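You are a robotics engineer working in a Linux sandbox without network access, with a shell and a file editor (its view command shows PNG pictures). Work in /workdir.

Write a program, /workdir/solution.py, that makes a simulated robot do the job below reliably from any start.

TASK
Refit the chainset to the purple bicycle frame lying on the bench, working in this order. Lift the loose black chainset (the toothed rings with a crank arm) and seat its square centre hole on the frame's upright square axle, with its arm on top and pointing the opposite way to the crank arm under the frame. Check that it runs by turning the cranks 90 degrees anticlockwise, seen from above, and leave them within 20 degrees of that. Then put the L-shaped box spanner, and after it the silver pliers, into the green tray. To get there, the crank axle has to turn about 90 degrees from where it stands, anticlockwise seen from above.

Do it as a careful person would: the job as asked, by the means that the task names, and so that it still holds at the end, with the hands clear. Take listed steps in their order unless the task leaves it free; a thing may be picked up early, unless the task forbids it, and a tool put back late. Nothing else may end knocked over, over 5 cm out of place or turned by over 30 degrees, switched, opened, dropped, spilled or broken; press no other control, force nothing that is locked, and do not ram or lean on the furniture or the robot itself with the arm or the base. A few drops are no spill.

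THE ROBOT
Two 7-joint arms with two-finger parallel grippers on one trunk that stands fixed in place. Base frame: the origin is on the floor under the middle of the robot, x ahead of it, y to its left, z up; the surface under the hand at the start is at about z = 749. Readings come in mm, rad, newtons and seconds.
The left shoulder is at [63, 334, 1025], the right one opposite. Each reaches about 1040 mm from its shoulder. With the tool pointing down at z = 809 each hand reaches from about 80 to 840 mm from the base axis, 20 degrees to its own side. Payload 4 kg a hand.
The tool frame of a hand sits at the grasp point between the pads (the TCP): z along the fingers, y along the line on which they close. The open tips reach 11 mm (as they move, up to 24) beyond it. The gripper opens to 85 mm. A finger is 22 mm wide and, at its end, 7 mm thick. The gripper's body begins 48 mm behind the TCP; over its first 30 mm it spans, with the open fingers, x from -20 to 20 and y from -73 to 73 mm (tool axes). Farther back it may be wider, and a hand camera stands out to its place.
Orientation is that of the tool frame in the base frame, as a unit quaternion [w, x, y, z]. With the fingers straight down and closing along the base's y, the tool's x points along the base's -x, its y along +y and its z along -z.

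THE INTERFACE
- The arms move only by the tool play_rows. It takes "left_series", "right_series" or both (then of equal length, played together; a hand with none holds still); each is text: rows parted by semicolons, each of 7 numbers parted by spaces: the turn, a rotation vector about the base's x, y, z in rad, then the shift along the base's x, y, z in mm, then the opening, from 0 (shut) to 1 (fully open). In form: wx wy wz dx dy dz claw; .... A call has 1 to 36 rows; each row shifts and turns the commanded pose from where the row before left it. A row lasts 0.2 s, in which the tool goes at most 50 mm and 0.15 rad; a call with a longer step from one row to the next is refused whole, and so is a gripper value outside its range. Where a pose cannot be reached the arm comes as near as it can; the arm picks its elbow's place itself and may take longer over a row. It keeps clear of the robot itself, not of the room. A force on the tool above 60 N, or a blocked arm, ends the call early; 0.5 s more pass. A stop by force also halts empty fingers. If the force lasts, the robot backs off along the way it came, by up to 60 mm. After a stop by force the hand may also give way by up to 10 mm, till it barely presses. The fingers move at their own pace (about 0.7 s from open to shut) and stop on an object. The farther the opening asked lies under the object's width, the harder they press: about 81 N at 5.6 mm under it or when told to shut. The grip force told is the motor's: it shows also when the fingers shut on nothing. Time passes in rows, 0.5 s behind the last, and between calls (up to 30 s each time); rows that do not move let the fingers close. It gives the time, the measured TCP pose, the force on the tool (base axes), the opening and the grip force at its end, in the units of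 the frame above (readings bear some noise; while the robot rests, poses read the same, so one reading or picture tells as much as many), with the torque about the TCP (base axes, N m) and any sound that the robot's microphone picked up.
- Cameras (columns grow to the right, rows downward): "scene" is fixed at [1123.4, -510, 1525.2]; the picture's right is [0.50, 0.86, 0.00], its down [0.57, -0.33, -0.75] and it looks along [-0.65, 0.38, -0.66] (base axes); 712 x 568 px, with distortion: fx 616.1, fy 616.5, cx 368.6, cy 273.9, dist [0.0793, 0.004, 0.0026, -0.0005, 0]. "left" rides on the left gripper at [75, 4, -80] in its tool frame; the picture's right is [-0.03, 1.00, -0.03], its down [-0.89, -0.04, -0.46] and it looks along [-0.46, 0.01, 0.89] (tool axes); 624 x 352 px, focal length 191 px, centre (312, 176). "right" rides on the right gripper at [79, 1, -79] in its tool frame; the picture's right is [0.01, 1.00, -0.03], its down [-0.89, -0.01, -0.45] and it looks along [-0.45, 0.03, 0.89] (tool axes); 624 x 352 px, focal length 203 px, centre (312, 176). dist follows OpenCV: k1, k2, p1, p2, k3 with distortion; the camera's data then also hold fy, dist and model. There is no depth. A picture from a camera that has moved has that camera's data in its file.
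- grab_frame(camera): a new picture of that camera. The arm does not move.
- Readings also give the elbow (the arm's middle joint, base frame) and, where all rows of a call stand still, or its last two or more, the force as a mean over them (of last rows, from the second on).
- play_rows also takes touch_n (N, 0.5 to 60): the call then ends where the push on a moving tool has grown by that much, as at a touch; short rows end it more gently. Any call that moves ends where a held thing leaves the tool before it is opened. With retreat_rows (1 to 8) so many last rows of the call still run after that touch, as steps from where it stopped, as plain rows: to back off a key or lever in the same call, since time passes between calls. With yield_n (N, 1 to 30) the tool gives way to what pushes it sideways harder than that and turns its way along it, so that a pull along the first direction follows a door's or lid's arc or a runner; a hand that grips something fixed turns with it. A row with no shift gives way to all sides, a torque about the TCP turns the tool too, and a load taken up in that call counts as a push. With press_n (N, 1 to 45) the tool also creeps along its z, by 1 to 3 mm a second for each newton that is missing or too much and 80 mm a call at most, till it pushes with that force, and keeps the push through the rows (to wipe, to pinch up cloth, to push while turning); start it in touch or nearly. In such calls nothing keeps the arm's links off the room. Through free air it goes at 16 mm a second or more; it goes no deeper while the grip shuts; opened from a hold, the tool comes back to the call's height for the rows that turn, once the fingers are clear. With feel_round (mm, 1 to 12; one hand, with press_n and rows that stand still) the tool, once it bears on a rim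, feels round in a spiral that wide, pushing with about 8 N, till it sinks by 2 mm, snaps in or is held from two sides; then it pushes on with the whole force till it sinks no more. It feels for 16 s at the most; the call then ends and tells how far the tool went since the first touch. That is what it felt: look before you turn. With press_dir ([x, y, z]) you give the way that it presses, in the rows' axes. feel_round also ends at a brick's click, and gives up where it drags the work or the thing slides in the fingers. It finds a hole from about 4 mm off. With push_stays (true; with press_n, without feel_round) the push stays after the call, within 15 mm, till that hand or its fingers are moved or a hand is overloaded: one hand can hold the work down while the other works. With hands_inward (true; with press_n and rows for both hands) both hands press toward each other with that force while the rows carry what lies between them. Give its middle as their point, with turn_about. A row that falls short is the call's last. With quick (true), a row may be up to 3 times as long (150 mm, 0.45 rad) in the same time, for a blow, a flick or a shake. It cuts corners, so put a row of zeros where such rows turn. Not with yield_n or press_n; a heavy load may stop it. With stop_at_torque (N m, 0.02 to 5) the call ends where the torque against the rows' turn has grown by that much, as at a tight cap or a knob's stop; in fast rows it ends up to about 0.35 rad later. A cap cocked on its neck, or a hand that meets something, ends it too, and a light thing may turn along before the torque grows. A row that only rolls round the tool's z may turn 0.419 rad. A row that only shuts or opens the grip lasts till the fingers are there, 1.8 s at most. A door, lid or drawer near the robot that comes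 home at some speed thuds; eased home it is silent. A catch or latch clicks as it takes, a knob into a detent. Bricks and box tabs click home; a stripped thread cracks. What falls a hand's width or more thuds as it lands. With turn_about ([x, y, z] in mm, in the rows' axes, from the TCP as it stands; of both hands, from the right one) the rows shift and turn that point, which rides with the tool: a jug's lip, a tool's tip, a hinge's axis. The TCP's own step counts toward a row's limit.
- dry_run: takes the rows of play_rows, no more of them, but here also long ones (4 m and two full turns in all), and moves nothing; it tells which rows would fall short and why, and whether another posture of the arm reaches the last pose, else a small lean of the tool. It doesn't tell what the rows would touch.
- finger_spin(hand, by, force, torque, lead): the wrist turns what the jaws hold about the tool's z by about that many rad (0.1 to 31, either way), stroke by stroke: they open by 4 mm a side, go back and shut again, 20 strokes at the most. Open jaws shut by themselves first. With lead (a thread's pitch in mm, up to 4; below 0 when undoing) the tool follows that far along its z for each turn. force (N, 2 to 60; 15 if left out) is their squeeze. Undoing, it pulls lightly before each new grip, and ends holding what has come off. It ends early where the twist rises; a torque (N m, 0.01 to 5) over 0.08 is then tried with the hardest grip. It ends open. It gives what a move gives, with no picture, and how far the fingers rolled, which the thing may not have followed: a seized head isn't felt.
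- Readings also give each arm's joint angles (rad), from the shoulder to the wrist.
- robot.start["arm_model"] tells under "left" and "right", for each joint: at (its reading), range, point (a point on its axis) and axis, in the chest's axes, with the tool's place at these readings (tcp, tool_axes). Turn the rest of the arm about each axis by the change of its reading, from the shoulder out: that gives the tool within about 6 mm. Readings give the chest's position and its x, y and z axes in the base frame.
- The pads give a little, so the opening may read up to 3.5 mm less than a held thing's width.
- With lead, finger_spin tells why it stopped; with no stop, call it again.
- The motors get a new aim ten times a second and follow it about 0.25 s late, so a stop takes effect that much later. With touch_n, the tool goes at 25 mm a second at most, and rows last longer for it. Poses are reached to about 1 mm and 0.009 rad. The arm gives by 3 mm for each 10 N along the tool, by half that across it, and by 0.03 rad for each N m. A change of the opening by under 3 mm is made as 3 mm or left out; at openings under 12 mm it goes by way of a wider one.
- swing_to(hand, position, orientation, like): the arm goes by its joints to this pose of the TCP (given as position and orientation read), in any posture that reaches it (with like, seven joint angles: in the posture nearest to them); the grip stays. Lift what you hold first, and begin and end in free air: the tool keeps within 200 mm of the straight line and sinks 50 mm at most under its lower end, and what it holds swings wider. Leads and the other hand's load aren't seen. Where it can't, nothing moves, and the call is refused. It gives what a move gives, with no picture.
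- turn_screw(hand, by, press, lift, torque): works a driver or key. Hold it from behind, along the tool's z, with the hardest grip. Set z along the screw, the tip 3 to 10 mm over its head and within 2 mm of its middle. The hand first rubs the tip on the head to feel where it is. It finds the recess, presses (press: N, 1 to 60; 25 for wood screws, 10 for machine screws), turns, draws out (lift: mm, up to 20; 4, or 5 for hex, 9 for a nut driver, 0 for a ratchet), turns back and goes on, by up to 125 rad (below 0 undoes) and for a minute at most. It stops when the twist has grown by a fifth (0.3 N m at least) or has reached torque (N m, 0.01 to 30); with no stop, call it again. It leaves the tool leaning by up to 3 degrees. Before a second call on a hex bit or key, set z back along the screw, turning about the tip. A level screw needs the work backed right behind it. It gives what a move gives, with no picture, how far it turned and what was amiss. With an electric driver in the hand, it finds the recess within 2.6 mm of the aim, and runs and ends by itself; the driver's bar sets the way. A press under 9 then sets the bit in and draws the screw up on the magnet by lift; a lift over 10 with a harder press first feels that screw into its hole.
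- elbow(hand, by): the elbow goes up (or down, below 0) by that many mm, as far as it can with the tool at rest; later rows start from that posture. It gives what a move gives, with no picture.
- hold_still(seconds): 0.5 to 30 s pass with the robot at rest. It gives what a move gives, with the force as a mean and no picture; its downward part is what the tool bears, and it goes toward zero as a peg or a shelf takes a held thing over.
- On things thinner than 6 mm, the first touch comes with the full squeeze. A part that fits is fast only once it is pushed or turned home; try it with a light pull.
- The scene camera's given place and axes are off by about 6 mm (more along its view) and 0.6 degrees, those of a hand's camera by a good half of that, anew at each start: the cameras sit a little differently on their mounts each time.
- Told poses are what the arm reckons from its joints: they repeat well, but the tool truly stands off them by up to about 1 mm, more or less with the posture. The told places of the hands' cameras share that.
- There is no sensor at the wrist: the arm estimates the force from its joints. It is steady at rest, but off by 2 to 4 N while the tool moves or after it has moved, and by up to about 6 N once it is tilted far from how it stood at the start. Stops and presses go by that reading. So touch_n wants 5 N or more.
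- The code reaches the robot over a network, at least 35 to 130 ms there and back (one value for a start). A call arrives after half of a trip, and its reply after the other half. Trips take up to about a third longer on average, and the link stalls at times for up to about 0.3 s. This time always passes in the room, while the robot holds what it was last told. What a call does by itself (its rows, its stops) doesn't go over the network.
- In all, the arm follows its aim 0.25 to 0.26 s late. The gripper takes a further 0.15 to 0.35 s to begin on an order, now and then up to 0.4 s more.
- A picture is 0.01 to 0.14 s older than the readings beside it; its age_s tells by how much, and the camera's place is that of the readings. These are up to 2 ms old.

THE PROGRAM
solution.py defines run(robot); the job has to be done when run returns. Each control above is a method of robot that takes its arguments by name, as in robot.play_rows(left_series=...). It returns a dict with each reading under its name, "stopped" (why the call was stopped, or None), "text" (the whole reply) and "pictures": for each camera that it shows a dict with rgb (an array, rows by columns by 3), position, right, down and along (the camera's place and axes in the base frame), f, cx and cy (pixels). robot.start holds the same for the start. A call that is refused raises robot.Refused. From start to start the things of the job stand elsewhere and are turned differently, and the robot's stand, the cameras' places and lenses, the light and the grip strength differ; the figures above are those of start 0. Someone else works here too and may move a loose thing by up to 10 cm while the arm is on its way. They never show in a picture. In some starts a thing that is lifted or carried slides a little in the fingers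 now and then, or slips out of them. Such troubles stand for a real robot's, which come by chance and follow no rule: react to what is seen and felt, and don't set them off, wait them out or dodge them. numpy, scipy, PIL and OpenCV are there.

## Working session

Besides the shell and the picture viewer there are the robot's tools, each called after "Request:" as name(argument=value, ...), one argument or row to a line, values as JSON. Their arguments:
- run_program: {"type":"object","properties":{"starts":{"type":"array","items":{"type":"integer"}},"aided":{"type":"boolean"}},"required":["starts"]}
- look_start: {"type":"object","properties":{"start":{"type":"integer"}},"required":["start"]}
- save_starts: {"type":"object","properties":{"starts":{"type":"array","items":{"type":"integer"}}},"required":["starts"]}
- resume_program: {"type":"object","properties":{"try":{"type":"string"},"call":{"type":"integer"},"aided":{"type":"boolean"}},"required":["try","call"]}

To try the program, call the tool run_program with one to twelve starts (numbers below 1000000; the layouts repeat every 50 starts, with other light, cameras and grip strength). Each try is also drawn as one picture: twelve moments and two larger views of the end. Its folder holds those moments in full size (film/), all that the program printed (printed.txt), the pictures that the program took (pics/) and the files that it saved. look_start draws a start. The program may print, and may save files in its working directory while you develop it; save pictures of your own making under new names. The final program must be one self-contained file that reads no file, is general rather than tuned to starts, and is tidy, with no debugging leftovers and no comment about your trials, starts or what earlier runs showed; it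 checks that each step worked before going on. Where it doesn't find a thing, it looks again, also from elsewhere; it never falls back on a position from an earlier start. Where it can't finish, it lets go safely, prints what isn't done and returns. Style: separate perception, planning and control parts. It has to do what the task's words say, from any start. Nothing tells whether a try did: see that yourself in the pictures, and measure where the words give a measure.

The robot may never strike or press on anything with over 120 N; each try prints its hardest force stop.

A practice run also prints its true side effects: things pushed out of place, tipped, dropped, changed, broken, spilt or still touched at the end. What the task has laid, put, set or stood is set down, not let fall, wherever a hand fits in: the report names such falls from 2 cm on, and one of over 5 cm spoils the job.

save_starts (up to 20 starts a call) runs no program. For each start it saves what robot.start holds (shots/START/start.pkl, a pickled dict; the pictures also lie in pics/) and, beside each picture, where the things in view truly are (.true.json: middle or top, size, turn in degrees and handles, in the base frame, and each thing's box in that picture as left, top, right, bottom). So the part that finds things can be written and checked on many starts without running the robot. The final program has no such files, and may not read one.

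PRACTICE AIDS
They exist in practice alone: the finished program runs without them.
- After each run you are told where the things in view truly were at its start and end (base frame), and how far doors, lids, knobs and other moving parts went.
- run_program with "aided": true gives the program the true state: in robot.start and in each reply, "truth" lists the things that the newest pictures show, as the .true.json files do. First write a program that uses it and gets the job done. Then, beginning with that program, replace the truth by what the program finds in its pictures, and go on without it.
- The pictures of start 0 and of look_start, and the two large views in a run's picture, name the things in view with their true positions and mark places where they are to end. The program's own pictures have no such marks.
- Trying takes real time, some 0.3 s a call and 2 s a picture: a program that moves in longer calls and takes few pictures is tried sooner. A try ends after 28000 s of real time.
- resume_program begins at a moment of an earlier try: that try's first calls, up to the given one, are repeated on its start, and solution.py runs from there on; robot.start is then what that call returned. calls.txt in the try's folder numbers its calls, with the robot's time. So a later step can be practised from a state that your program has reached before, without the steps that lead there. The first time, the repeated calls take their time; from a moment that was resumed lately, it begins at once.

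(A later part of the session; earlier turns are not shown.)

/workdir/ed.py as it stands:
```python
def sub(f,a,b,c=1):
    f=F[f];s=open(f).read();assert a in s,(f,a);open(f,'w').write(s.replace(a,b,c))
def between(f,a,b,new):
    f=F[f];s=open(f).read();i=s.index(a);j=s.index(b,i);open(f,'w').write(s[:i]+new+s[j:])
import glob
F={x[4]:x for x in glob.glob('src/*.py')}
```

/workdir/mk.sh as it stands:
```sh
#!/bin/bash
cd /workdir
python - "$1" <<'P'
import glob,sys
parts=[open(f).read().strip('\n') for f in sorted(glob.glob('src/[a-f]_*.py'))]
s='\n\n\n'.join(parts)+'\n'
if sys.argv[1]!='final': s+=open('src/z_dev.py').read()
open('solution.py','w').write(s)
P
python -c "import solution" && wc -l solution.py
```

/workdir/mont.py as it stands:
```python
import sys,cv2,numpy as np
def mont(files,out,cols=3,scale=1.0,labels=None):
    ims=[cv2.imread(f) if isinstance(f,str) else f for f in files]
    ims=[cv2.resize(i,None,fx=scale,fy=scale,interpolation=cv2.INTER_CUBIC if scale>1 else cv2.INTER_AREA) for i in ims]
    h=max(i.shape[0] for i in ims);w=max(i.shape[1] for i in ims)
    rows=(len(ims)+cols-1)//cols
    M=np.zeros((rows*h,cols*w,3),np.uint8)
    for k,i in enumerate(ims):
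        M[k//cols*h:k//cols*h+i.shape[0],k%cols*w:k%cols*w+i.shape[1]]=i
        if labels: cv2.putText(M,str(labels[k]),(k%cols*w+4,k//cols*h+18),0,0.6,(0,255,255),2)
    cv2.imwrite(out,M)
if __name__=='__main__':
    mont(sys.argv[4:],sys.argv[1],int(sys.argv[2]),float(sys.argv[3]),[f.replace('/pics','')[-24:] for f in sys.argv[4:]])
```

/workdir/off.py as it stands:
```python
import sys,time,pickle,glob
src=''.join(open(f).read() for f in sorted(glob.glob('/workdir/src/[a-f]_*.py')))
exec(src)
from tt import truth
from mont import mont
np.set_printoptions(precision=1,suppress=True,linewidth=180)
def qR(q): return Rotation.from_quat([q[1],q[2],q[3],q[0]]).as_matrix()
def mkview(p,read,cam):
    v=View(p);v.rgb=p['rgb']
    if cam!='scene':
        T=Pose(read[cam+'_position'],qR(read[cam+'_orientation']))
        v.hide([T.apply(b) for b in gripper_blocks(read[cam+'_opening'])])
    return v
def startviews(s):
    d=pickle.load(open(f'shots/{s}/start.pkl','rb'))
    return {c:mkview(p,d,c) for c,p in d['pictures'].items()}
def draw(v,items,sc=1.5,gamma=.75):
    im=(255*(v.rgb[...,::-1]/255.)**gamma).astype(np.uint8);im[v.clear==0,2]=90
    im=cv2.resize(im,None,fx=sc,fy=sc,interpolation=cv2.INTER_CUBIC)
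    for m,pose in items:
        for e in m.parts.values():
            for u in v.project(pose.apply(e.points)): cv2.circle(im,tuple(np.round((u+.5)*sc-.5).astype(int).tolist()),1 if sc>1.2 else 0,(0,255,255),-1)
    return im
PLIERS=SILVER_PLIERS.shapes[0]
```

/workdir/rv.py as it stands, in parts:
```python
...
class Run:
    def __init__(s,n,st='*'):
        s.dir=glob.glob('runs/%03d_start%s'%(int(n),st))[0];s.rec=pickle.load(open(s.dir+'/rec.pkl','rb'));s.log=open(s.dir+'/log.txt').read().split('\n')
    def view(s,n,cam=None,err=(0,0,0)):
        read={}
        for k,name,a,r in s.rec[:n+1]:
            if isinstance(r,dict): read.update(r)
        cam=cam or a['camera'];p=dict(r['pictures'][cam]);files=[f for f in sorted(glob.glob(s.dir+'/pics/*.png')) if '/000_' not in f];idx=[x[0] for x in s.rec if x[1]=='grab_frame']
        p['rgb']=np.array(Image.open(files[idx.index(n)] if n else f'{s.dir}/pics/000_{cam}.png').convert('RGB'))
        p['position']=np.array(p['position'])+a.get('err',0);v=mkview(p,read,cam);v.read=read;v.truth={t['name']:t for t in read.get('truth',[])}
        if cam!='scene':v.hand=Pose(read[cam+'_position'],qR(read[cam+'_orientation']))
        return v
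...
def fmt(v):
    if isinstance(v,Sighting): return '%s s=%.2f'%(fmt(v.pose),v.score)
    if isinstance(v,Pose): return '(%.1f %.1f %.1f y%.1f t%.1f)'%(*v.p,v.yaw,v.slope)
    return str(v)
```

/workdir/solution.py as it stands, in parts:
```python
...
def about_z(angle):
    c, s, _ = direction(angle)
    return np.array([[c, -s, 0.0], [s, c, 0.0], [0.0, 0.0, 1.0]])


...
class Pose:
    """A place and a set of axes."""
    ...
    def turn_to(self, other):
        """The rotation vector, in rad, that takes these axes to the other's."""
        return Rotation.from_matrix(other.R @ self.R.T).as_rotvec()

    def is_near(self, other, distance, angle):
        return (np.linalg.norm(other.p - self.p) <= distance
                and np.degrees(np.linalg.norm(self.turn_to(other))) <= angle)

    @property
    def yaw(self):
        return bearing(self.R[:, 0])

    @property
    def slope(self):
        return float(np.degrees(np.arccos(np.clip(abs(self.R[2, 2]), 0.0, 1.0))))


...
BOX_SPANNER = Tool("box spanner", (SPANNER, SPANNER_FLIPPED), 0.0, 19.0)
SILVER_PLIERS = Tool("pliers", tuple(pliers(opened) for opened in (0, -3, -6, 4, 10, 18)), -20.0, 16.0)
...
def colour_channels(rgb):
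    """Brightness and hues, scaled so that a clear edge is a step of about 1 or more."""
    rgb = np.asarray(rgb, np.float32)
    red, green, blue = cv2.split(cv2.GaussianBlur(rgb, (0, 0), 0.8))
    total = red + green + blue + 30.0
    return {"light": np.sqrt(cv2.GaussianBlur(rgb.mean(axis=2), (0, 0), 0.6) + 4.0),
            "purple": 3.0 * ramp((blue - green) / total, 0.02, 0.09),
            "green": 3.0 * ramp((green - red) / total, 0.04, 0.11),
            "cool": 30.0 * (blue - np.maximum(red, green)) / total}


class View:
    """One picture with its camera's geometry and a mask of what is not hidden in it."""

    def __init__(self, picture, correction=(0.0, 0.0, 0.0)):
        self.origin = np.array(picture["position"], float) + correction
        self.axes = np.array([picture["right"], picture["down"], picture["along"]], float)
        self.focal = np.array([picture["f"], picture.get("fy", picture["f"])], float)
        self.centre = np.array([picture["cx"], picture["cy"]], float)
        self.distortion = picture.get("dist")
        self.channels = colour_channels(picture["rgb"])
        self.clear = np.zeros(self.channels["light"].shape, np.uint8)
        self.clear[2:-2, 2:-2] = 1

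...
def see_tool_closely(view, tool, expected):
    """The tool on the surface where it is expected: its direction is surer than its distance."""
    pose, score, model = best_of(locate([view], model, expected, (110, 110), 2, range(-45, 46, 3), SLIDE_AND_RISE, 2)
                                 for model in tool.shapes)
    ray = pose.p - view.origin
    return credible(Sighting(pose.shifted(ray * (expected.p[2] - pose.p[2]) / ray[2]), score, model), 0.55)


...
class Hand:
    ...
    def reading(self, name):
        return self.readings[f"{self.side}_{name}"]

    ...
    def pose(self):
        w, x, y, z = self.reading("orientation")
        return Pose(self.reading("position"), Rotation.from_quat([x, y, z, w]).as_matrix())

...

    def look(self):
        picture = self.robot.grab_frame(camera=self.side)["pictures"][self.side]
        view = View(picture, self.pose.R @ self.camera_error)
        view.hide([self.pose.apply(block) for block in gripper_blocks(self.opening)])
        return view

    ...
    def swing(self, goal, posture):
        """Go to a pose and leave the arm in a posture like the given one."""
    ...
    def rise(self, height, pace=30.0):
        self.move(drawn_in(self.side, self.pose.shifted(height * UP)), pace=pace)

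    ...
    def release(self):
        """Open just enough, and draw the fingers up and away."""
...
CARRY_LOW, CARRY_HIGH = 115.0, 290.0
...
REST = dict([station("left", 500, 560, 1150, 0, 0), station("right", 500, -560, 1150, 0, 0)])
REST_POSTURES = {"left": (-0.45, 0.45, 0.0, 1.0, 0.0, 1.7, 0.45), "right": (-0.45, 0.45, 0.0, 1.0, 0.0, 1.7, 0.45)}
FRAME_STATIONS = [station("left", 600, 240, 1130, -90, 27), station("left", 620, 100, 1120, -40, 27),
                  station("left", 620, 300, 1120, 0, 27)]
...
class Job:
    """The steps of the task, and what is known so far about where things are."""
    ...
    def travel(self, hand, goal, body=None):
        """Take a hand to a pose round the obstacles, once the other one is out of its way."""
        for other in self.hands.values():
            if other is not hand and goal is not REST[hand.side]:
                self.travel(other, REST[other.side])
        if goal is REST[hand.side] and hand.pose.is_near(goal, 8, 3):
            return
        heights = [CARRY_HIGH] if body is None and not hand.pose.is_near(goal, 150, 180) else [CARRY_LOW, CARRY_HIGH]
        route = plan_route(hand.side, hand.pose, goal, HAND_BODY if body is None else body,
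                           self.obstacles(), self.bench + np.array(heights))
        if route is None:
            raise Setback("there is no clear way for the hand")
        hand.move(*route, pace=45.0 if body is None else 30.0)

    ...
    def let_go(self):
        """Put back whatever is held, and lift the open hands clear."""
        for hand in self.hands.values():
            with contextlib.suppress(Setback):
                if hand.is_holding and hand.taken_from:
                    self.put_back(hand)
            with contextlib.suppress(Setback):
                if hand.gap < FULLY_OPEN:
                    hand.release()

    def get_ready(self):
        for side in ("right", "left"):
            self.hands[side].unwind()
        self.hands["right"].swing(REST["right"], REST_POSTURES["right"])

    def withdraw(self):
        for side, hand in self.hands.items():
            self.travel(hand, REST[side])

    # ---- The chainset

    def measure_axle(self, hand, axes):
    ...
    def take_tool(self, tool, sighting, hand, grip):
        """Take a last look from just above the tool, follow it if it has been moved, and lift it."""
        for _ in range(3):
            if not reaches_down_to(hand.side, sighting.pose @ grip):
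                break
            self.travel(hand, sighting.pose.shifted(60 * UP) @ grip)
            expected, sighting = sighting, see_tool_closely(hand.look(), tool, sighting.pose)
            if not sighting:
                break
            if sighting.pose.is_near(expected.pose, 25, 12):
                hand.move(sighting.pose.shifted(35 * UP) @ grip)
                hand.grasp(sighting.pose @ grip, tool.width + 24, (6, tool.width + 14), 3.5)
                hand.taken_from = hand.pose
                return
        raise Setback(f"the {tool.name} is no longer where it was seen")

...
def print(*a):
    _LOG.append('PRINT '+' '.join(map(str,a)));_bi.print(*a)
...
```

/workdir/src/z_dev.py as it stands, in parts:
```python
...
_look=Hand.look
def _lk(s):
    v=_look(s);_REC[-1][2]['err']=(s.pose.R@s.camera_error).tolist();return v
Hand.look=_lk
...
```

View /workdir/v/b.png

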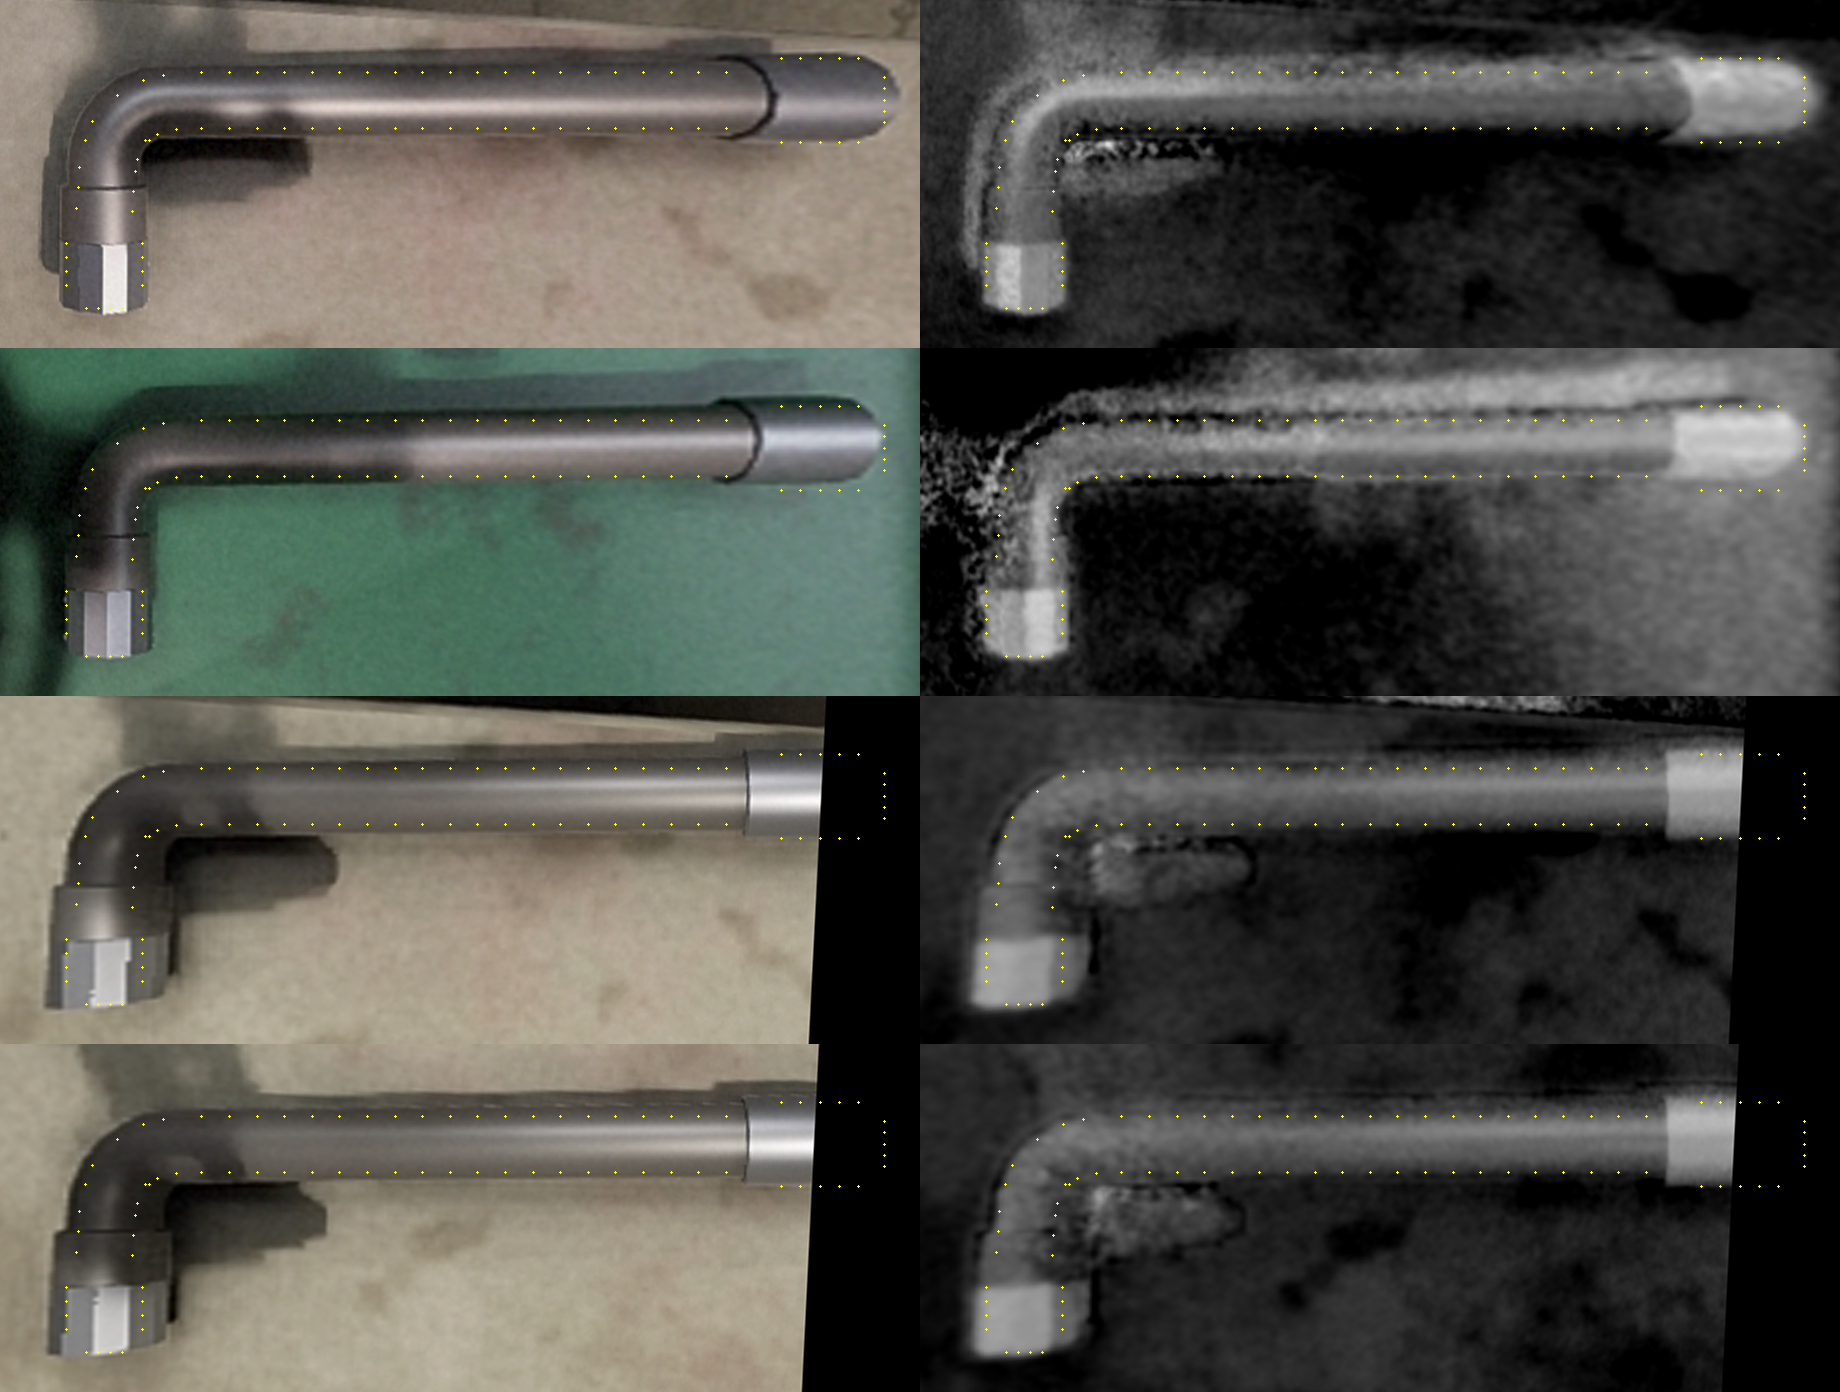

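```bash
cd /workdir && python - <<'E'
from ed import *
between('c','    def __init__(self, picture','        self.clear = np.zeros','''    def __init__(self, picture, correction=(0.0, 0.0, 0.0), scale=1.0):
        self.origin = np.array(picture["position"], float) + correction
        self.axes = np.array([picture["right"], picture["down"], picture["along"]], float)
        self.focal = scale * np.array([picture["f"], picture.get("fy", picture["f"])], float)
        self.centre = scale * (np.array([picture["cx"], picture["cy"]], float) + 0.5) - 0.5
        self.distortion = picture.get("dist")
        self.channels = colour_channels(cv2.resize(np.asarray(picture["rgb"], np.float32), None, fx=scale, fy=scale,
                                                   interpolation=cv2.INTER_AREA))
''')
sub('c','''    rgb = np.asarray(rgb, np.float32)\n''','')
sub('e','def look(self):','def look(self, scale=1.0):')
sub('e','self.pose.R @ self.camera_error)','self.pose.R @ self.camera_error, scale)')
sub('z','def _lk(s):\n    v=_look(s)','def _lk(s,*a,**k):\n    v=_look(s,*a,**k)')
sub('f','see_tool_closely(hand.look(), ','see_tool_closely(hand.look(scale=0.5), ',2)
sub('e','''    def look(self''','''    @property
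    def is_contorted(self):
        """Whether the wrist is bent backward, or a joint that rolls is near the end of its range."""
        joints = np.degrees(self.reading("joint angles"))
        return joints[5] < 0 or (np.abs(joints[2::2]) > (110, 130, 170)).any()

    def look(self''')
sub('f','''                    hand.release()

''','''                    hand.release()
            with contextlib.suppress(Setback):
                self.straighten(hand)

    def straighten(self, hand):
        """Swing a contorted arm back to its resting posture, from well above everything."""
        if hand.is_contorted:
            with contextlib.suppress(Setback):
                hand.rise(max(self.bench + CARRY_HIGH + 40 - hand.pose.p[2], 0.0))
            if hand.pose.p[2] > self.bench + CARRY_HIGH - 20:
                hand.swing(REST[hand.side], REST_POSTURE)

''')
sub('f','''                self.travel(other, REST[other.side])
''','''                self.travel(other, REST[other.side])
                self.straighten(other)
''')
between('f','REST_POSTURES =','FRAME_STATIONS','REST_POSTURE = (-0.45, 0.45, 0.0, 1.0, 0.0, 1.7, 0.45)\n')
sub('f','REST_POSTURES["right"]','REST_POSTURE')
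s=open('off.py').read().replace("def mkview(p,read,cam):","def mkview(p,read,cam,scale=1.):").replace("v=View(p);v.rgb=p['rgb']","v=View(p,scale=scale);v.rgb=cv2.resize(p['rgb'],None,fx=scale,fy=scale,interpolation=cv2.INTER_AREA)");open('off.py','w').write(s)
s=open('rv.py').read().replace("err=(0,0,0)","scale=1.").replace("mkview(p,read,cam)","mkview(p,read,cam,scale)");open('rv.py','w').write(s)
E
cat > t9.py <<'E'
from rv import *
import re
for n,st in((11,3),(11,1),(10,1)):
    R=Run(n,st);tool=BOX_SPANNER
    for i,l in enumerate(R.log):
        if 'grab_frame' in l:k=int(l.split()[0])
        if 'Done: putting the box' in l:tool=SILVER_PLIERS
        if 'see_tool_closely' in l and k<110:
            m=[float(x) for x in re.findall(r'-?\d+\.\d+',l if 'None' not in l else R.log[i-1])];ex=Pose(m[:3],about_z(m[3]))
            print(st,k,m[:6],[fmt(see_tool_closely(R.view(k,scale=sc),tool,ex)) for sc in (.625,.5,.375)])
E
python t9.py; ./mk.sh; cat >> solution.py <<'E'
def _run(robot):
    job=Job(robot);job.bench=760.;job.let_go();print('\n'.join(_LOG))
E
```

```text
3 56 [388.4, -218.0, 741.7, -92.9, 0.0, 0.56] ['(387.7 -219.2 741.7 y-92.9 t0.0) s=0.79', '(387.6 -219.9 741.7 y-92.7 t0.0) s=0.81', '(387.4 -220.0 741.7 y-92.8 t0.0) s=0.83']
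3 69 [491.9, 204.9, 744.7, -167.2, 0.0, 0.47] ['(495.3 206.1 744.7 y-166.4 t0.0) s=0.74', '(495.2 206.0 744.7 y-166.4 t0.0) s=0.81', '(495.1 205.6 744.7 y-166.4 t0.0) s=0.85']
3 78 [625.7, -465.8, 741.7, 4.6, 0.0, 0.9] ['(624.3 -465.6 741.7 y4.5 t0.0) s=0.97', '(624.4 -465.5 741.7 y4.4 t0.0) s=0.97', '(624.8 -465.5 741.7 y4.4 t0.0) s=0.97']
3 91 [438.2, 135.0, 744.7, -167.9, 0.0, 0.94] ['(440.2 135.1 744.7 y-167.8 t0.0) s=0.98', '(440.6 135.2 744.7 y-167.9 t0.0) s=0.98', '(441.2 135.4 744.7 y-167.8 t0.0) s=0.97']
1 44 [358.9, -141.4, 757.6, -91.3, 0.0, 0.6] ['(359.1 -142.7 757.6 y-91.6 t0.0) s=0.80', '(359.2 -142.3 757.6 y-91.7 t0.0) s=0.84', '(358.9 -143.0 757.6 y-91.8 t0.0) s=0.71']
1 57 [405.2, -108.0, 757.6, -91.2, 0.0, 0.6] ['(405.1 -109.7 757.6 y-91.5 t0.0) s=0.66', '(405.2 -109.5 757.6 y-91.6 t0.0) s=0.68', '(404.9 -109.4 757.6 y-91.8 t0.0) s=0.71']
1 70 [397.9, 504.7, 760.6, -72.4, 0.0, 0.69] ['(398.4 502.4 760.6 y-72.4 t0.0) s=0.78', '(398.4 503.0 760.6 y-72.3 t0.0) s=0.82', '(398.8 502.4 760.6 y-72.3 t0.0) s=0.87']
1 77 [372.2, -403.4, 757.6, -140.8, 0.0, 0.96] ['(371.5 -403.9 757.6 y-140.8 t0.0) s=0.97', '(371.2 -404.1 757.6 y-141.0 t0.0) s=0.97', '(371.0 -404.3 757.6 y-141.1 t0.0) s=0.97']
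1 89 [409.0, 5.2, 757.6, -88.4, 0.0, 0.95] ['(409.0 4.7 757.6 y-88.2 t0.0) s=0.97', '(409.0 4.3 757.6 y-88.1 t0.0) s=0.97', '(408.9 4.4 757.6 y-88.0 t0.0) s=0.97']
1 92 [411.4, 3.2, 757.6, -88.6, 0.0, 0.86] ['(411.2 1.4 757.6 y-88.5 t0.0) s=0.92', '(411.1 1.3 757.6 y-88.4 t0.0) s=0.94', '(411.1 1.2 757.6 y-88.3 t0.0) s=0.94']
1 105 [453.0, 514.0, 760.6, 107.6, 0.0, 0.93] ['(452.2 517.5 760.6 y107.6 t0.0) s=0.95', '(452.2 517.5 760.6 y107.6 t0.0) s=0.96', '(452.2 517.2 760.6 y107.6 t0.0) s=0.96']
1 44 [359.5, -142.2, 759.8, -91.0, 0.0, 0.7] ['(358.7 -144.4 759.8 y-91.7 t0.0) s=0.80', '(358.8 -144.8 759.8 y-91.5 t0.0) s=0.77', '(358.8 -145.5 759.8 y-91.6 t0.0) s=0.71']
1 57 [402.0, 498.2, 762.8, -73.0, 0.0, 0.76] ['(403.0 488.2 762.8 y-72.3 t0.0) s=0.76', '(402.9 489.2 762.8 y-72.2 t0.0) s=0.79', '(403.8 486.8 762.8 y-72.3 t0.0) s=0.75']
1 64 [372.8, -402.6, 759.8, -140.7, 0.0, 0.96] ['(372.0 -403.1 759.8 y-141.0 t0.0) s=0.97', '(372.2 -403.1 759.8 y-141.0 t0.0) s=0.97', '(371.9 -403.2 759.8 y-141.1 t0.0) s=0.97']
1 76 [411.8, 7.7, 759.8, -89.6, 0.0, 0.35] ['(411.3 5.1 759.8 y-87.5 t0.0) s=0.96', '(411.3 4.8 759.8 y-87.5 t0.0) s=0.97', '(411.3 4.6 759.8 y-87.3 t0.0) s=0.96']
1 92 [414.0, 5.3, 759.8, -90.0, 0.0, 0.46] ['(413.4 0.6 759.8 y-87.9 t0.0) s=0.93', '(413.4 0.4 759.8 y-87.7 t0.0) s=0.95', '(413.3 0.4 759.8 y-87.6 t0.0) s=0.95']
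1 109 [414.1, 4.4, 759.8, -90.0, 0.0, 0.47] ['(413.1 1.4 759.8 y-88.0 t0.0) s=0.91', '(413.1 1.2 759.8 y-87.8 t0.0) s=0.94', '(413.0 1.1 759.8 y-87.6 t0.0) s=0.94']
1416 solution.py
```

Request:
resume_program(
  try="011_start37",
  call=16,
)

```text
start 37: the program ran to its end; ended at 45 s after 4 calls; force stops 0; side effects: none; picture: runs/012_start37/film.png
truly, at the start (base frame, mm): crank axle middle [742.0, 74.0, 827.0], turned to 4.5 degrees (shut 0.0, open 360.0); box spanner middle [408.0, -211.0, 772.0], turned -94.0 degrees; tool tray middle [477.0, 296.0, 780.0], turned 129.0 degrees; pliers middle [456.0, -401.0, 765.0], turned 120.0 degrees; chainset middle [660.0, -124.0, 833.0], turned -104.0 degrees; crank bolt middle [540.0, 32.0, 771.0], turned -89.0 degrees; duct tape middle [650.0, -195.0, 784.0], turned -103.0 degrees; pliers handle middle [452.0, -409.0, 765.0], turned to -0.0 degrees (shut -6.0, open 32.0)
truly, at the end (base frame, mm): crank axle middle [742.0, 74.0, 827.0], turned to 4.5 degrees (shut 0.0, open 360.0); box spanner middle [408.0, -211.0, 772.0], turned -94.0 degrees; tool tray middle [477.0, 296.0, 780.0], turned 129.0 degrees; pliers middle [456.0, -401.0, 765.0], turned 120.0 degrees; derailleur cage middle [528.0, 605.0, 885.0], turned to -0.0 degrees (shut 0.0, open 70.0); spare pedal middle [411.0, -602.0, 771.0], turned -42.0 degrees; pedal middle [540.0, -675.0, 771.0], turned 35.0 degrees; spare pedal platform middle [374.0, -644.0, 771.0], turned to 0.0 degrees (shut 0.0, open 360.0); pliers handle middle [452.0, -409.0, 765.0], turned to -0.0 degrees (shut -6.0, open 32.0); pedal platform middle [572.0, -721.0, 771.0], turned to 0.0 degrees (shut 0.0, open 360.0); swing arm middle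 [744.0, 355.0, 863.0], turned to -0.0 degrees (shut 0.0, open 4.0)
truly, parts that move: crank axle turns from 0 (shut) to 360 (open) degrees: 4.5 at the start, 4.5 to 4.5 on the way, 4.5 at the end; pliers handle turns from -6 (shut) to 32 (open) degrees: -0 at the start, -0 to -0 on the way, -0 at the end; spare pedal platform turns from 0 (shut) to 360 (open) degrees: 0 at the start, 0 to 0 on the way, 0 at the end; pedal platform turns from 0 (shut) to 360 (open) degrees: 0 at the start, 0 to 0 on the way, 0 at the end; swing arm turns from 0 (shut) to 4 (open) degrees: -0 at the start, -0 to -0 on the way, -0 at the end; derailleur cage turns from 0 (shut) to 70 (open) degrees: -0 at the start, -0 to -0 on the way, -0 at the end; seventh length of chain turns from -100 (shut) to 100 (open) degrees: 0 at the start, 0 to 0 on the way, 0 at the end; sixth length of chain turns from -100 (shut) to 100 (open) degrees: -0 at the start, -0 to -0 on the way, -0 at the end
1 t34 play_ l n3  (669.1 -99.5 1070.9 y-64.9 t53.9) op85.1 F[-1.1, 0.9, 1.7] q[-6, 80, -116, 73, -89, -64, 175]  
2 t35 play_ l n2  (669.3 -100.7 1081.2 y-64.9 t53.9) op85.1 F[0.1, 0.0, 0.7] q[-6, 79, -116, 72, -89, -64, 176]  
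3 t36 play_ l n2  (669.4 -98.0 1089.6 y-64.1 t54.4) op85.1 F[-1.3, 1.2, 1.5] q[-6, 79, -118, 72, -89, -65, 175]  
4 t45 swing l n1  (500.1 560.2 1150.0 y-0.2 t0.3) op85.1 F[0.1, 0.2, 1.5] q[-25, 26, 6, 53, -3, 101, 30]
```

```bash
cd /workdir && ./mk.sh && wc -l src/*.py solution.py && cat src/f_job.py
```

```text
1416 solution.py
    92 src/a_geometry.py
   212 src/b_shapes.py
   311 src/c_perception.py
   213 src/d_planning.py
   147 src/e_control.py
   386 src/f_job.py
    55 src/z_dev.py
  1416 solution.py
  2832 total
# ======================================================================================
# The job
# ======================================================================================

TRIES = 6
QUARTER_TURN = 92.0
CARRY_LOW, CARRY_HIGH = 115.0, 290.0
HANDOVER_COST = 40.0
ENGAGED = HUB_DEPTH - 9.0


def station(side, x, y, z, heading, tilt):
    return side, Pose([x, y, z], tool_axes(heading, tilt))


# Where the hands wait, and the places from which they look for things.
REST = dict([station("left", 500, 560, 1150, 0, 0), station("right", 500, -560, 1150, 0, 0)])
REST_POSTURE = (-0.45, 0.45, 0.0, 1.0, 0.0, 1.7, 0.45)
FRAME_STATIONS = [station("left", 600, 240, 1130, -90, 27), station("left", 620, 100, 1120, -40, 27),
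                  station("left", 620, 300, 1120, 0, 27)]
CHAINSET_STATIONS = [station("left", 570, -60, 1100, -75, 27), station("left", 560, 40, 1130, -20, 20),
                     station("right", 600, -300, 1120, 0, 20), station("right", 480, -250, 1120, 0, 0)]
TRAY_STATIONS = [("left", REST["left"]), station("left", 540, 280, 1150, 0, 0),
                 station("left", 450, 200, 1150, -70, 0), station("left", 450, 450, 1150, 80, 0)]
TOOL_STATIONS = [("right", REST["right"]), station("left", 500, 150, 1120, 0, 0),
                 station("right", 450, -250, 1060, 0, 0), station("right", 620, -400, 1080, 0, 20),
                 station("right", 400, -600, 1060, -90, 0), station("right", 450, -100, 1080, 90, 0),
                 station("left", 420, 420, 1080, 90, 0), station("left", 620, 100, 1120, -20, 20)]


class Job:
    """The steps of the task, and what is known so far about where things are."""

    def __init__(self, robot):
        readings = dict(robot.start)
        self.hands = {side: Hand(robot, side, readings) for side in SHOULDERS}
        self.bench = BENCH_GUESS
        self.frame = self.seat = self.cranks = self.tray = None
        self.first_yaw = None
        self.stowed = {}

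    # ---- Getting about

    def obstacles(self):
        parts = [np.empty((0, 4))]
        if self.frame:
            parts.append(placed(FRAME_BODY, self.frame))
        if self.seat:
            parts.append(placed(LOWER_CRANK_BODY, (self.cranks or self.seat) @ HALF_TURN))
        if self.cranks:
            parts.append(placed(CHAINSET_BODY, self.cranks))
        return np.vstack(parts)

    def travel(self, hand, goal, body=None):
        """Take a hand to a pose round the obstacles, once the other one is out of its way."""
        for other in self.hands.values():
            if other is not hand and goal is not REST[hand.side]:
                self.travel(other, REST[other.side])
                self.straighten(other)
        if goal is REST[hand.side] and hand.pose.is_near(goal, 8, 3):
            return
        heights = [CARRY_HIGH] if body is None and not hand.pose.is_near(goal, 150, 180) else [CARRY_LOW, CARRY_HIGH]
        route = plan_route(hand.side, hand.pose, goal, HAND_BODY if body is None else body,
                           self.obstacles(), self.bench + np.array(heights))
        if route is None:
            raise Setback("there is no clear way for the hand")
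        hand.move(*route, pace=45.0 if body is None else 30.0)

    def search(self, name, stations, see):
        """Look from one station after another until the thing is seen."""
        for side, pose in stations:
            self.travel(self.hands[side], pose)
            sighting = see(self.hands[side].look())
            if sighting:
                return sighting
        raise Setback(f"the {name} is nowhere to be seen")

    def put_back(self, hand):
        """Set the load down where it came from or, failing that, on whatever lies below."""
        above = hand.taken_from.shifted(40 * UP)
        try:
            hand.move(*[drawn_in(hand.side, pose.at_height(self.bench + CARRY_HIGH))
                        for pose in (hand.pose, above)], above, pace=25.0)
            hand.touch_down(hand.taken_from, 12)
        except Setback:
            if hand.is_holding:
                hand.touch_down(hand.pose.at_height(self.bench + 25), 12)

    def let_go(self):
        """Put back whatever is held, and lift the open hands clear."""
        for hand in self.hands.values():
            with contextlib.suppress(Setback):
                if hand.is_holding and hand.taken_from:
                    self.put_back(hand)
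            with contextlib.suppress(Setback):
                if hand.gap < FULLY_OPEN:
                    hand.release()
            with contextlib.suppress(Setback):
                self.straighten(hand)

    def straighten(self, hand):
        """Swing a contorted arm back to its resting posture, from well above everything."""
        if hand.is_contorted:
            with contextlib.suppress(Setback):
                hand.rise(max(self.bench + CARRY_HIGH + 40 - hand.pose.p[2], 0.0))
            if hand.pose.p[2] > self.bench + CARRY_HIGH - 20:
                hand.swing(REST[hand.side], REST_POSTURE)

    def get_ready(self):
        for side in ("right", "left"):
            self.hands[side].unwind()
        self.hands["right"].swing(REST["right"], REST_POSTURE)

    def withdraw(self):
        for side, hand in self.hands.items():
            self.travel(hand, REST[side])

    # ---- The chainset

    def measure_axle(self, hand, axes):
        """Find the axle with the hand held as it will be for seating, and true up the camera."""
        heading, views = bearing(axes[:, 0]), []
        for offset in ((-130, 0, 60), (-40, -40, 60), (0, 0, 50)):
            self.travel(hand, drawn_in(hand.side, Pose(self.frame.p + about_z(heading) @ offset, axes)))
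            views.append(hand.look())
        axle = see_axle(views, self.frame)
        if not axle:
            self.frame = None
            raise Setback("the axle is not where the frame was seen")

        # An error in the camera's place turns with the hand, while the axle stays put.
        first = refine(views[-1:], AXLE, axle.pose, (0, 1), (2, 1.5))
        self.move_seat(first @ HALF_TURN)
        for angle in (90, -90, 60, -60, 45, -45):
            if reaches(hand.side, turned_about(hand.pose, first.p, angle)):
                upright = drawn_in(hand.side, Pose(first.p + 80 * UP, tool_axes(heading + angle / 2, 25)))
                hand.move(upright, turned_about(hand.pose, first.p, angle))
                second = locate([hand.look()], AXLE, first, (20, 20), 0.7, [0], (0, 1), 1)
                _note("second", angle, second)
                if credible(second, 0.45):
                    shift = np.linalg.pinv(about_z(-angle) - np.eye(3)) @ (second.pose.p - first.p)
                    hand.true_up(shift)
                    self.move_seat(second.pose.shifted(shift) @ HALF_TURN)
                hand.move(upright)
                break
        if self.first_yaw is None:
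            self.first_yaw = self.seat.yaw

    def move_seat(self, seat):
        self.seat, self.frame = seat, Pose(seat.p, self.frame.R)
        self.bench = seat.p[2] - AXLE_HEIGHT

    def choose_hub_grip(self, poses, carried):
        choice = plan_hub_grip(poses, placed(FRAME_BODY, self.frame), carried)
        if choice is None:
            raise Setback("the chainset is out of reach")
        return self.hands[choice[0]], choice[1]

    def sight_hub(self, hand, grip, chainset):
        """Take a last look from just above the hub."""
        self.travel(hand, chainset.shifted(45 * UP) @ grip)
        seen = see_chainset_closely(hand.look(), CHAINSET_SEATED if self.cranks else CHAINSET_NEAR, chainset)
        if not seen or not seen.pose.is_near(chainset, 35, 20) or not reaches(hand.side, seen.pose @ grip):
            raise Setback("the chainset is no longer where it was seen")
        return seen.pose

    def grasp_hub(self, hand, grip, chainset):
        hand.move(chainset.shifted(30 * UP) @ grip)
        hand.grasp(chainset @ grip, HUB_WIDTH + 17, (HUB_WIDTH - 3, HUB_WIDTH + 3), HUB_GRIP_LIFT)

    def grasp_on_axle(self, poses):
        """Take hold of the chainset where it sits on the axle, whose place trues up the camera."""
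        hand, grip = self.choose_hub_grip(poses, carried=False)
        chainset = self.sight_hub(hand, grip, self.cranks)
        if not hand.camera_error.any():
            hand.true_up(self.seat.p - chainset.p)
            chainset = Pose(self.seat.p, chainset.R)
        self.move_seat(Pose(chainset.p, self.seat.R).at_height(self.seat.p[2]))
        self.cranks = Pose(self.seat.p, about_z(chainset.yaw))
        self.grasp_hub(hand, grip, self.cranks.at_height(chainset.p[2]))
        return hand, grip

    def held_chainset(self, hand, grip, model):
        """Where the chainset in the hand is, by the camera."""
        seen = hand.is_holding and see_chainset_closely(hand.look(), model, hand.pose @ grip.inverse())
        if not seen:
            raise Setback("the chainset is no longer in the fingers as it was taken")
        return seen.pose

    def is_on_axle(self, chainset, proud, aside=6.0):
        offset = chainset.p - self.seat.p
        return np.hypot(*offset[:2]) < aside and -aside < offset[2] < proud and chainset.slope < 6

    def lift_chainset(self, chainset):
        """Measure the axle, take the chainset by its hub and bring it over the axle."""
        seat = self.seat or self.frame @ Pose([0, 0, 0], about_z(88))
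        hand, grip = self.choose_hub_grip([chainset, seat], carried=True)
        self.measure_axle(hand, (seat @ grip).R)
        chainset = self.sight_hub(hand, grip, chainset)
        self.grasp_hub(hand, grip, chainset)
        hand.taken_from = hand.pose

        # The height that the fingers have felt is truer than the one that the camera gave.
        rise = (hand.pose.p - (chainset @ grip).p) * UP
        hand.true_up(rise)
        self.move_seat(self.seat.shifted(rise))

        above = self.seat.shifted(62 * UP) @ grip
        hand.move(hand.pose.shifted(10 * UP), hand.pose.shifted(50 * UP),
                  drawn_in(hand.side, hand.pose.at_height(above.p[2])), above, pace=25.0)
        return hand, grip

    def lower_onto_axle(self, hand, grip):
        """Line the hole up with the axle by eye and slide it down; returns the grip as it is now."""
        for attempt in range(3):
            for height in (58, 48, 40):
                hand.move(self.seat.shifted(height * UP) @ grip, pace=12.0)
                grip = self.held_chainset(hand, grip, CHAINSET_NEAR).inverse() @ hand.pose
            hand.follow(interpolate(hand.side, [hand.pose, self.seat.shifted(36 * UP) @ grip], 12.0))
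            hand.touch_down(self.seat.shifted(2 * UP) @ grip, 8, beyond=8)
            if attempt and not self.is_on_axle(hand.pose @ grip.inverse(), ENGAGED):
                hand.press_down(15, 2, feel_round=4)
            if self.is_on_axle(hand.pose @ grip.inverse(), ENGAGED):
                self.cranks, hand.taken_from = self.seat, None
                return grip
            lifted = hand.pose.at_height((self.seat.shifted(58 * UP) @ grip).p[2])
            if hand.follow(interpolate(hand.side, [hand.pose, lifted], 4.0), touch_n=32):
                hand.taken_from = None
                raise Setback("the chainset is caught on the axle")
        raise Setback("the chainset does not go down onto the axle")

    def press_home(self, hand, grip):
        for _ in range(2):
            hand.press_down(44, 3)
            hand.press_down(6, 2)
            if "snap" in hand.sounds:
                break
        chainset = self.held_chainset(hand, grip, CHAINSET_SEATED)
        _note("seated", hand.sounds, chainset.p - self.seat.p)
        if not self.is_on_axle(chainset, 4):
            raise Setback("the chainset is not home on the axle")
        self.cranks = Pose(self.seat.p, about_z(chainset.yaw))
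        hand.release()

    def fit_chainset(self):
        self.frame = self.frame or self.search("frame", FRAME_STATIONS, see_frame).pose
        chainset = self.search("chainset", CHAINSET_STATIONS, lambda view: see_chainset(view, self.bench)).pose
        if self.seat and self.is_on_axle(chainset, HUB_DEPTH, aside=20):
            self.cranks = Pose(self.seat.p, about_z(chainset.yaw))
            self.press_home(*self.grasp_on_axle([self.cranks]))
        else:
            self.cranks = None
            hand, grip = self.lift_chainset(chainset)
            self.press_home(hand, self.lower_onto_axle(hand, grip))

    def turn_cranks(self):
        def arc(pose):
            angle = wrap(self.first_yaw + QUARTER_TURN - self.cranks.yaw)
            return [turned_about(pose, self.seat.p, part * angle) for part in np.linspace(0, 1, 25)]

        hand, _ = self.grasp_on_axle(arc(self.cranks)[::8])
        start = hand.pose
        hand.follow(arc(start))
        self.cranks = turned_about(self.cranks, self.seat.p, wrap(hand.pose.yaw - start.yaw))
        hand.release()
        seen = see_chainset_closely(hand.look(), CHAINSET_SEATED, self.cranks)
        if not seen or not self.is_on_axle(seen.pose, 8, aside=20):
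            raise Setback("the chainset is not seen on the axle after the turn")
        self.cranks = Pose(self.seat.p, about_z(seen.pose.yaw))
        _note("turned", wrap(self.cranks.yaw - self.first_yaw), seen.pose.p - self.seat.p)
        if abs(wrap(self.cranks.yaw - self.first_yaw - QUARTER_TURN)) > 8:
            raise Setback("the cranks did not follow the hand all the way")

    # ---- The tools

    def neighbours(self, tool):
        """Where the other tool lies in the tray or, if it isn't there yet, where it may go."""
        other = SILVER_PLIERS if tool is BOX_SPANNER else BOX_SPANNER
        if other.name in self.stowed:
            return [(0.0, placed(self.stowed[other.name], self.tray))]
        return places_to_keep_free(other, self.tray, self.obstacles())

    def plan_transfer(self, tool, sighting):
        """Choose the hand, the grip and the place; no place means that the other hand takes over."""
        load, obstacles, neighbours = tool_body(sighting.shape), self.obstacles(), self.neighbours(tool)
        picks = possible_picks(tool, sighting.pose, obstacles)
        if not picks:
            raise Setback(f"no hand can get at the {tool.name}")
        options = []
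        for side, grip in itertools.product(SHOULDERS, tool_grips(tool)):
            cost, place = plan_tray_place(side, load, grip, self.tray, obstacles, neighbours)
            options += [(cost + pick_cost, side, grip, place) for pick_cost, picker, pick in picks
                        if picker == side and pick.is_near(grip, 1, 1)]
            options += [(cost + pick_cost + HANDOVER_COST, picker, pick, None)
                        for pick_cost, picker, pick in picks if picker != side]
        if not cheapest_first(options):
            raise Setback("no hand can get into the tray")
        return cheapest_first(options)[0][1:]

    def plan_handover(self, tool, sighting, side, grip):
        """The barest patch of bench that both hands reach."""
        hand, load = self.hands[side], tool_body(sighting.shape)
        corners = [pose.at_height(self.bench).p for pose in (sighting.pose, self.tray, self.frame)]
        places = list(handover_places(side, grip, tool, load, corners, self.obstacles()))
        if not places:
            raise Setback("there is no place that both hands reach")
        middle = np.mean([place.p for place in places], axis=0)
        self.travel(hand, drawn_in(side, Pose(middle + [0, 0, 320], tool_axes(0))))
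        view = hand.look()
        patch = np.array([(x, y, 0) for x in range(-140, 81, 4) for y in range(-48, 49, 4)])
        return min(places, key=lambda place: clutter(view, place.apply(patch)))

    def take_tool(self, tool, sighting, hand, grip):
        """Take a last look from just above the tool, follow it if it has been moved, and lift it."""
        for _ in range(3):
            if not reaches_down_to(hand.side, sighting.pose @ grip):
                break
            self.travel(hand, sighting.pose.shifted(60 * UP) @ grip)
            expected, sighting = sighting, see_tool_closely(hand.look(scale=0.5), tool, sighting.pose)
            if not sighting:
                break
            if sighting.pose.is_near(expected.pose, 25, 12):
                hand.move(sighting.pose.shifted(35 * UP) @ grip)
                hand.grasp(sighting.pose @ grip, tool.width + 24, (6, tool.width + 14), 3.5)
                hand.taken_from = hand.pose
                return
        raise Setback(f"the {tool.name} is no longer where it was seen")

    def lay_down(self, hand, grip, place):
        touched = hand.touch_down(place @ grip, 8)
        if not touched or hand.pose.p[2] > (place @ grip).p[2] + TRAY_HEIGHT - 8:
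            raise Setback("the tool did not come down where it should")
        hand.release()

    def transfer(self, tool, sighting):
        """Move a tool into the tray, or to where the other hand can; returns how it lies there."""
        side, grip, place = self.plan_transfer(tool, sighting)
        hand, load, into_tray = self.hands[side], tool_body(sighting.shape), place is not None
        place = place or self.plan_handover(tool, sighting, side, grip)
        self.take_tool(tool, sighting, hand, grip)
        self.travel(hand, place.shifted(HOVER * UP) @ grip, loaded_hand(load, grip))
        if into_tray:
            tray = see_tray_again(hand.look(), self.tray)
            if not tray or not tray.pose.is_near(self.tray, 20, 6):
                raise Setback("the tray is no longer where it was seen")
            place, self.tray = tray.pose @ self.tray.inverse() @ place, tray.pose
        hand.move(place.shifted(55 * UP) @ grip, pace=20.0)
        self.lay_down(hand, grip, place)
        return see_tool_closely(hand.look(scale=0.5), tool, place)

    def stow(self, tool):
        self.tray = self.search("tray", TRAY_STATIONS, lambda view: see_tray(view, self.bench)).pose
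        sighting = None
        for _ in range(4):
            sighting = sighting or self.search(tool.name, TOOL_STATIONS, lambda view: see_tool(view, tool, self.bench))
            if lies_in(self.tray, sighting):
                self.stowed[tool.name] = placed(tool_body(sighting.shape), self.tray.inverse() @ sighting.pose)
                return
            sighting = self.transfer(tool, sighting)
        raise Setback(f"the {tool.name} does not stay in the tray")

    # ---- The whole

    def carry_out(self, step):
        for _ in range(TRIES):
            try:
                step()
                return True
            except Setback as setback:
                print(f"Setback: {setback}")
                self.let_go()
        return False


def run(robot):
    job = Job(robot)
    steps = [("getting the arms ready", job.get_ready),
             ("seating the chainset", job.fit_chainset),
             ("turning the cranks", job.turn_cranks),
             ("putting the box spanner into the tray", lambda: job.stow(BOX_SPANNER)),
             ("putting the pliers into the tray", lambda: job.stow(SILVER_PLIERS))]
    while steps and job.carry_out(steps[0][1]):
        print(f"Done: {steps.pop(0)[0]}")
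    for name, _ in steps:
        print(f"NOT done: {name}")
    job.carry_out(job.withdraw)
```

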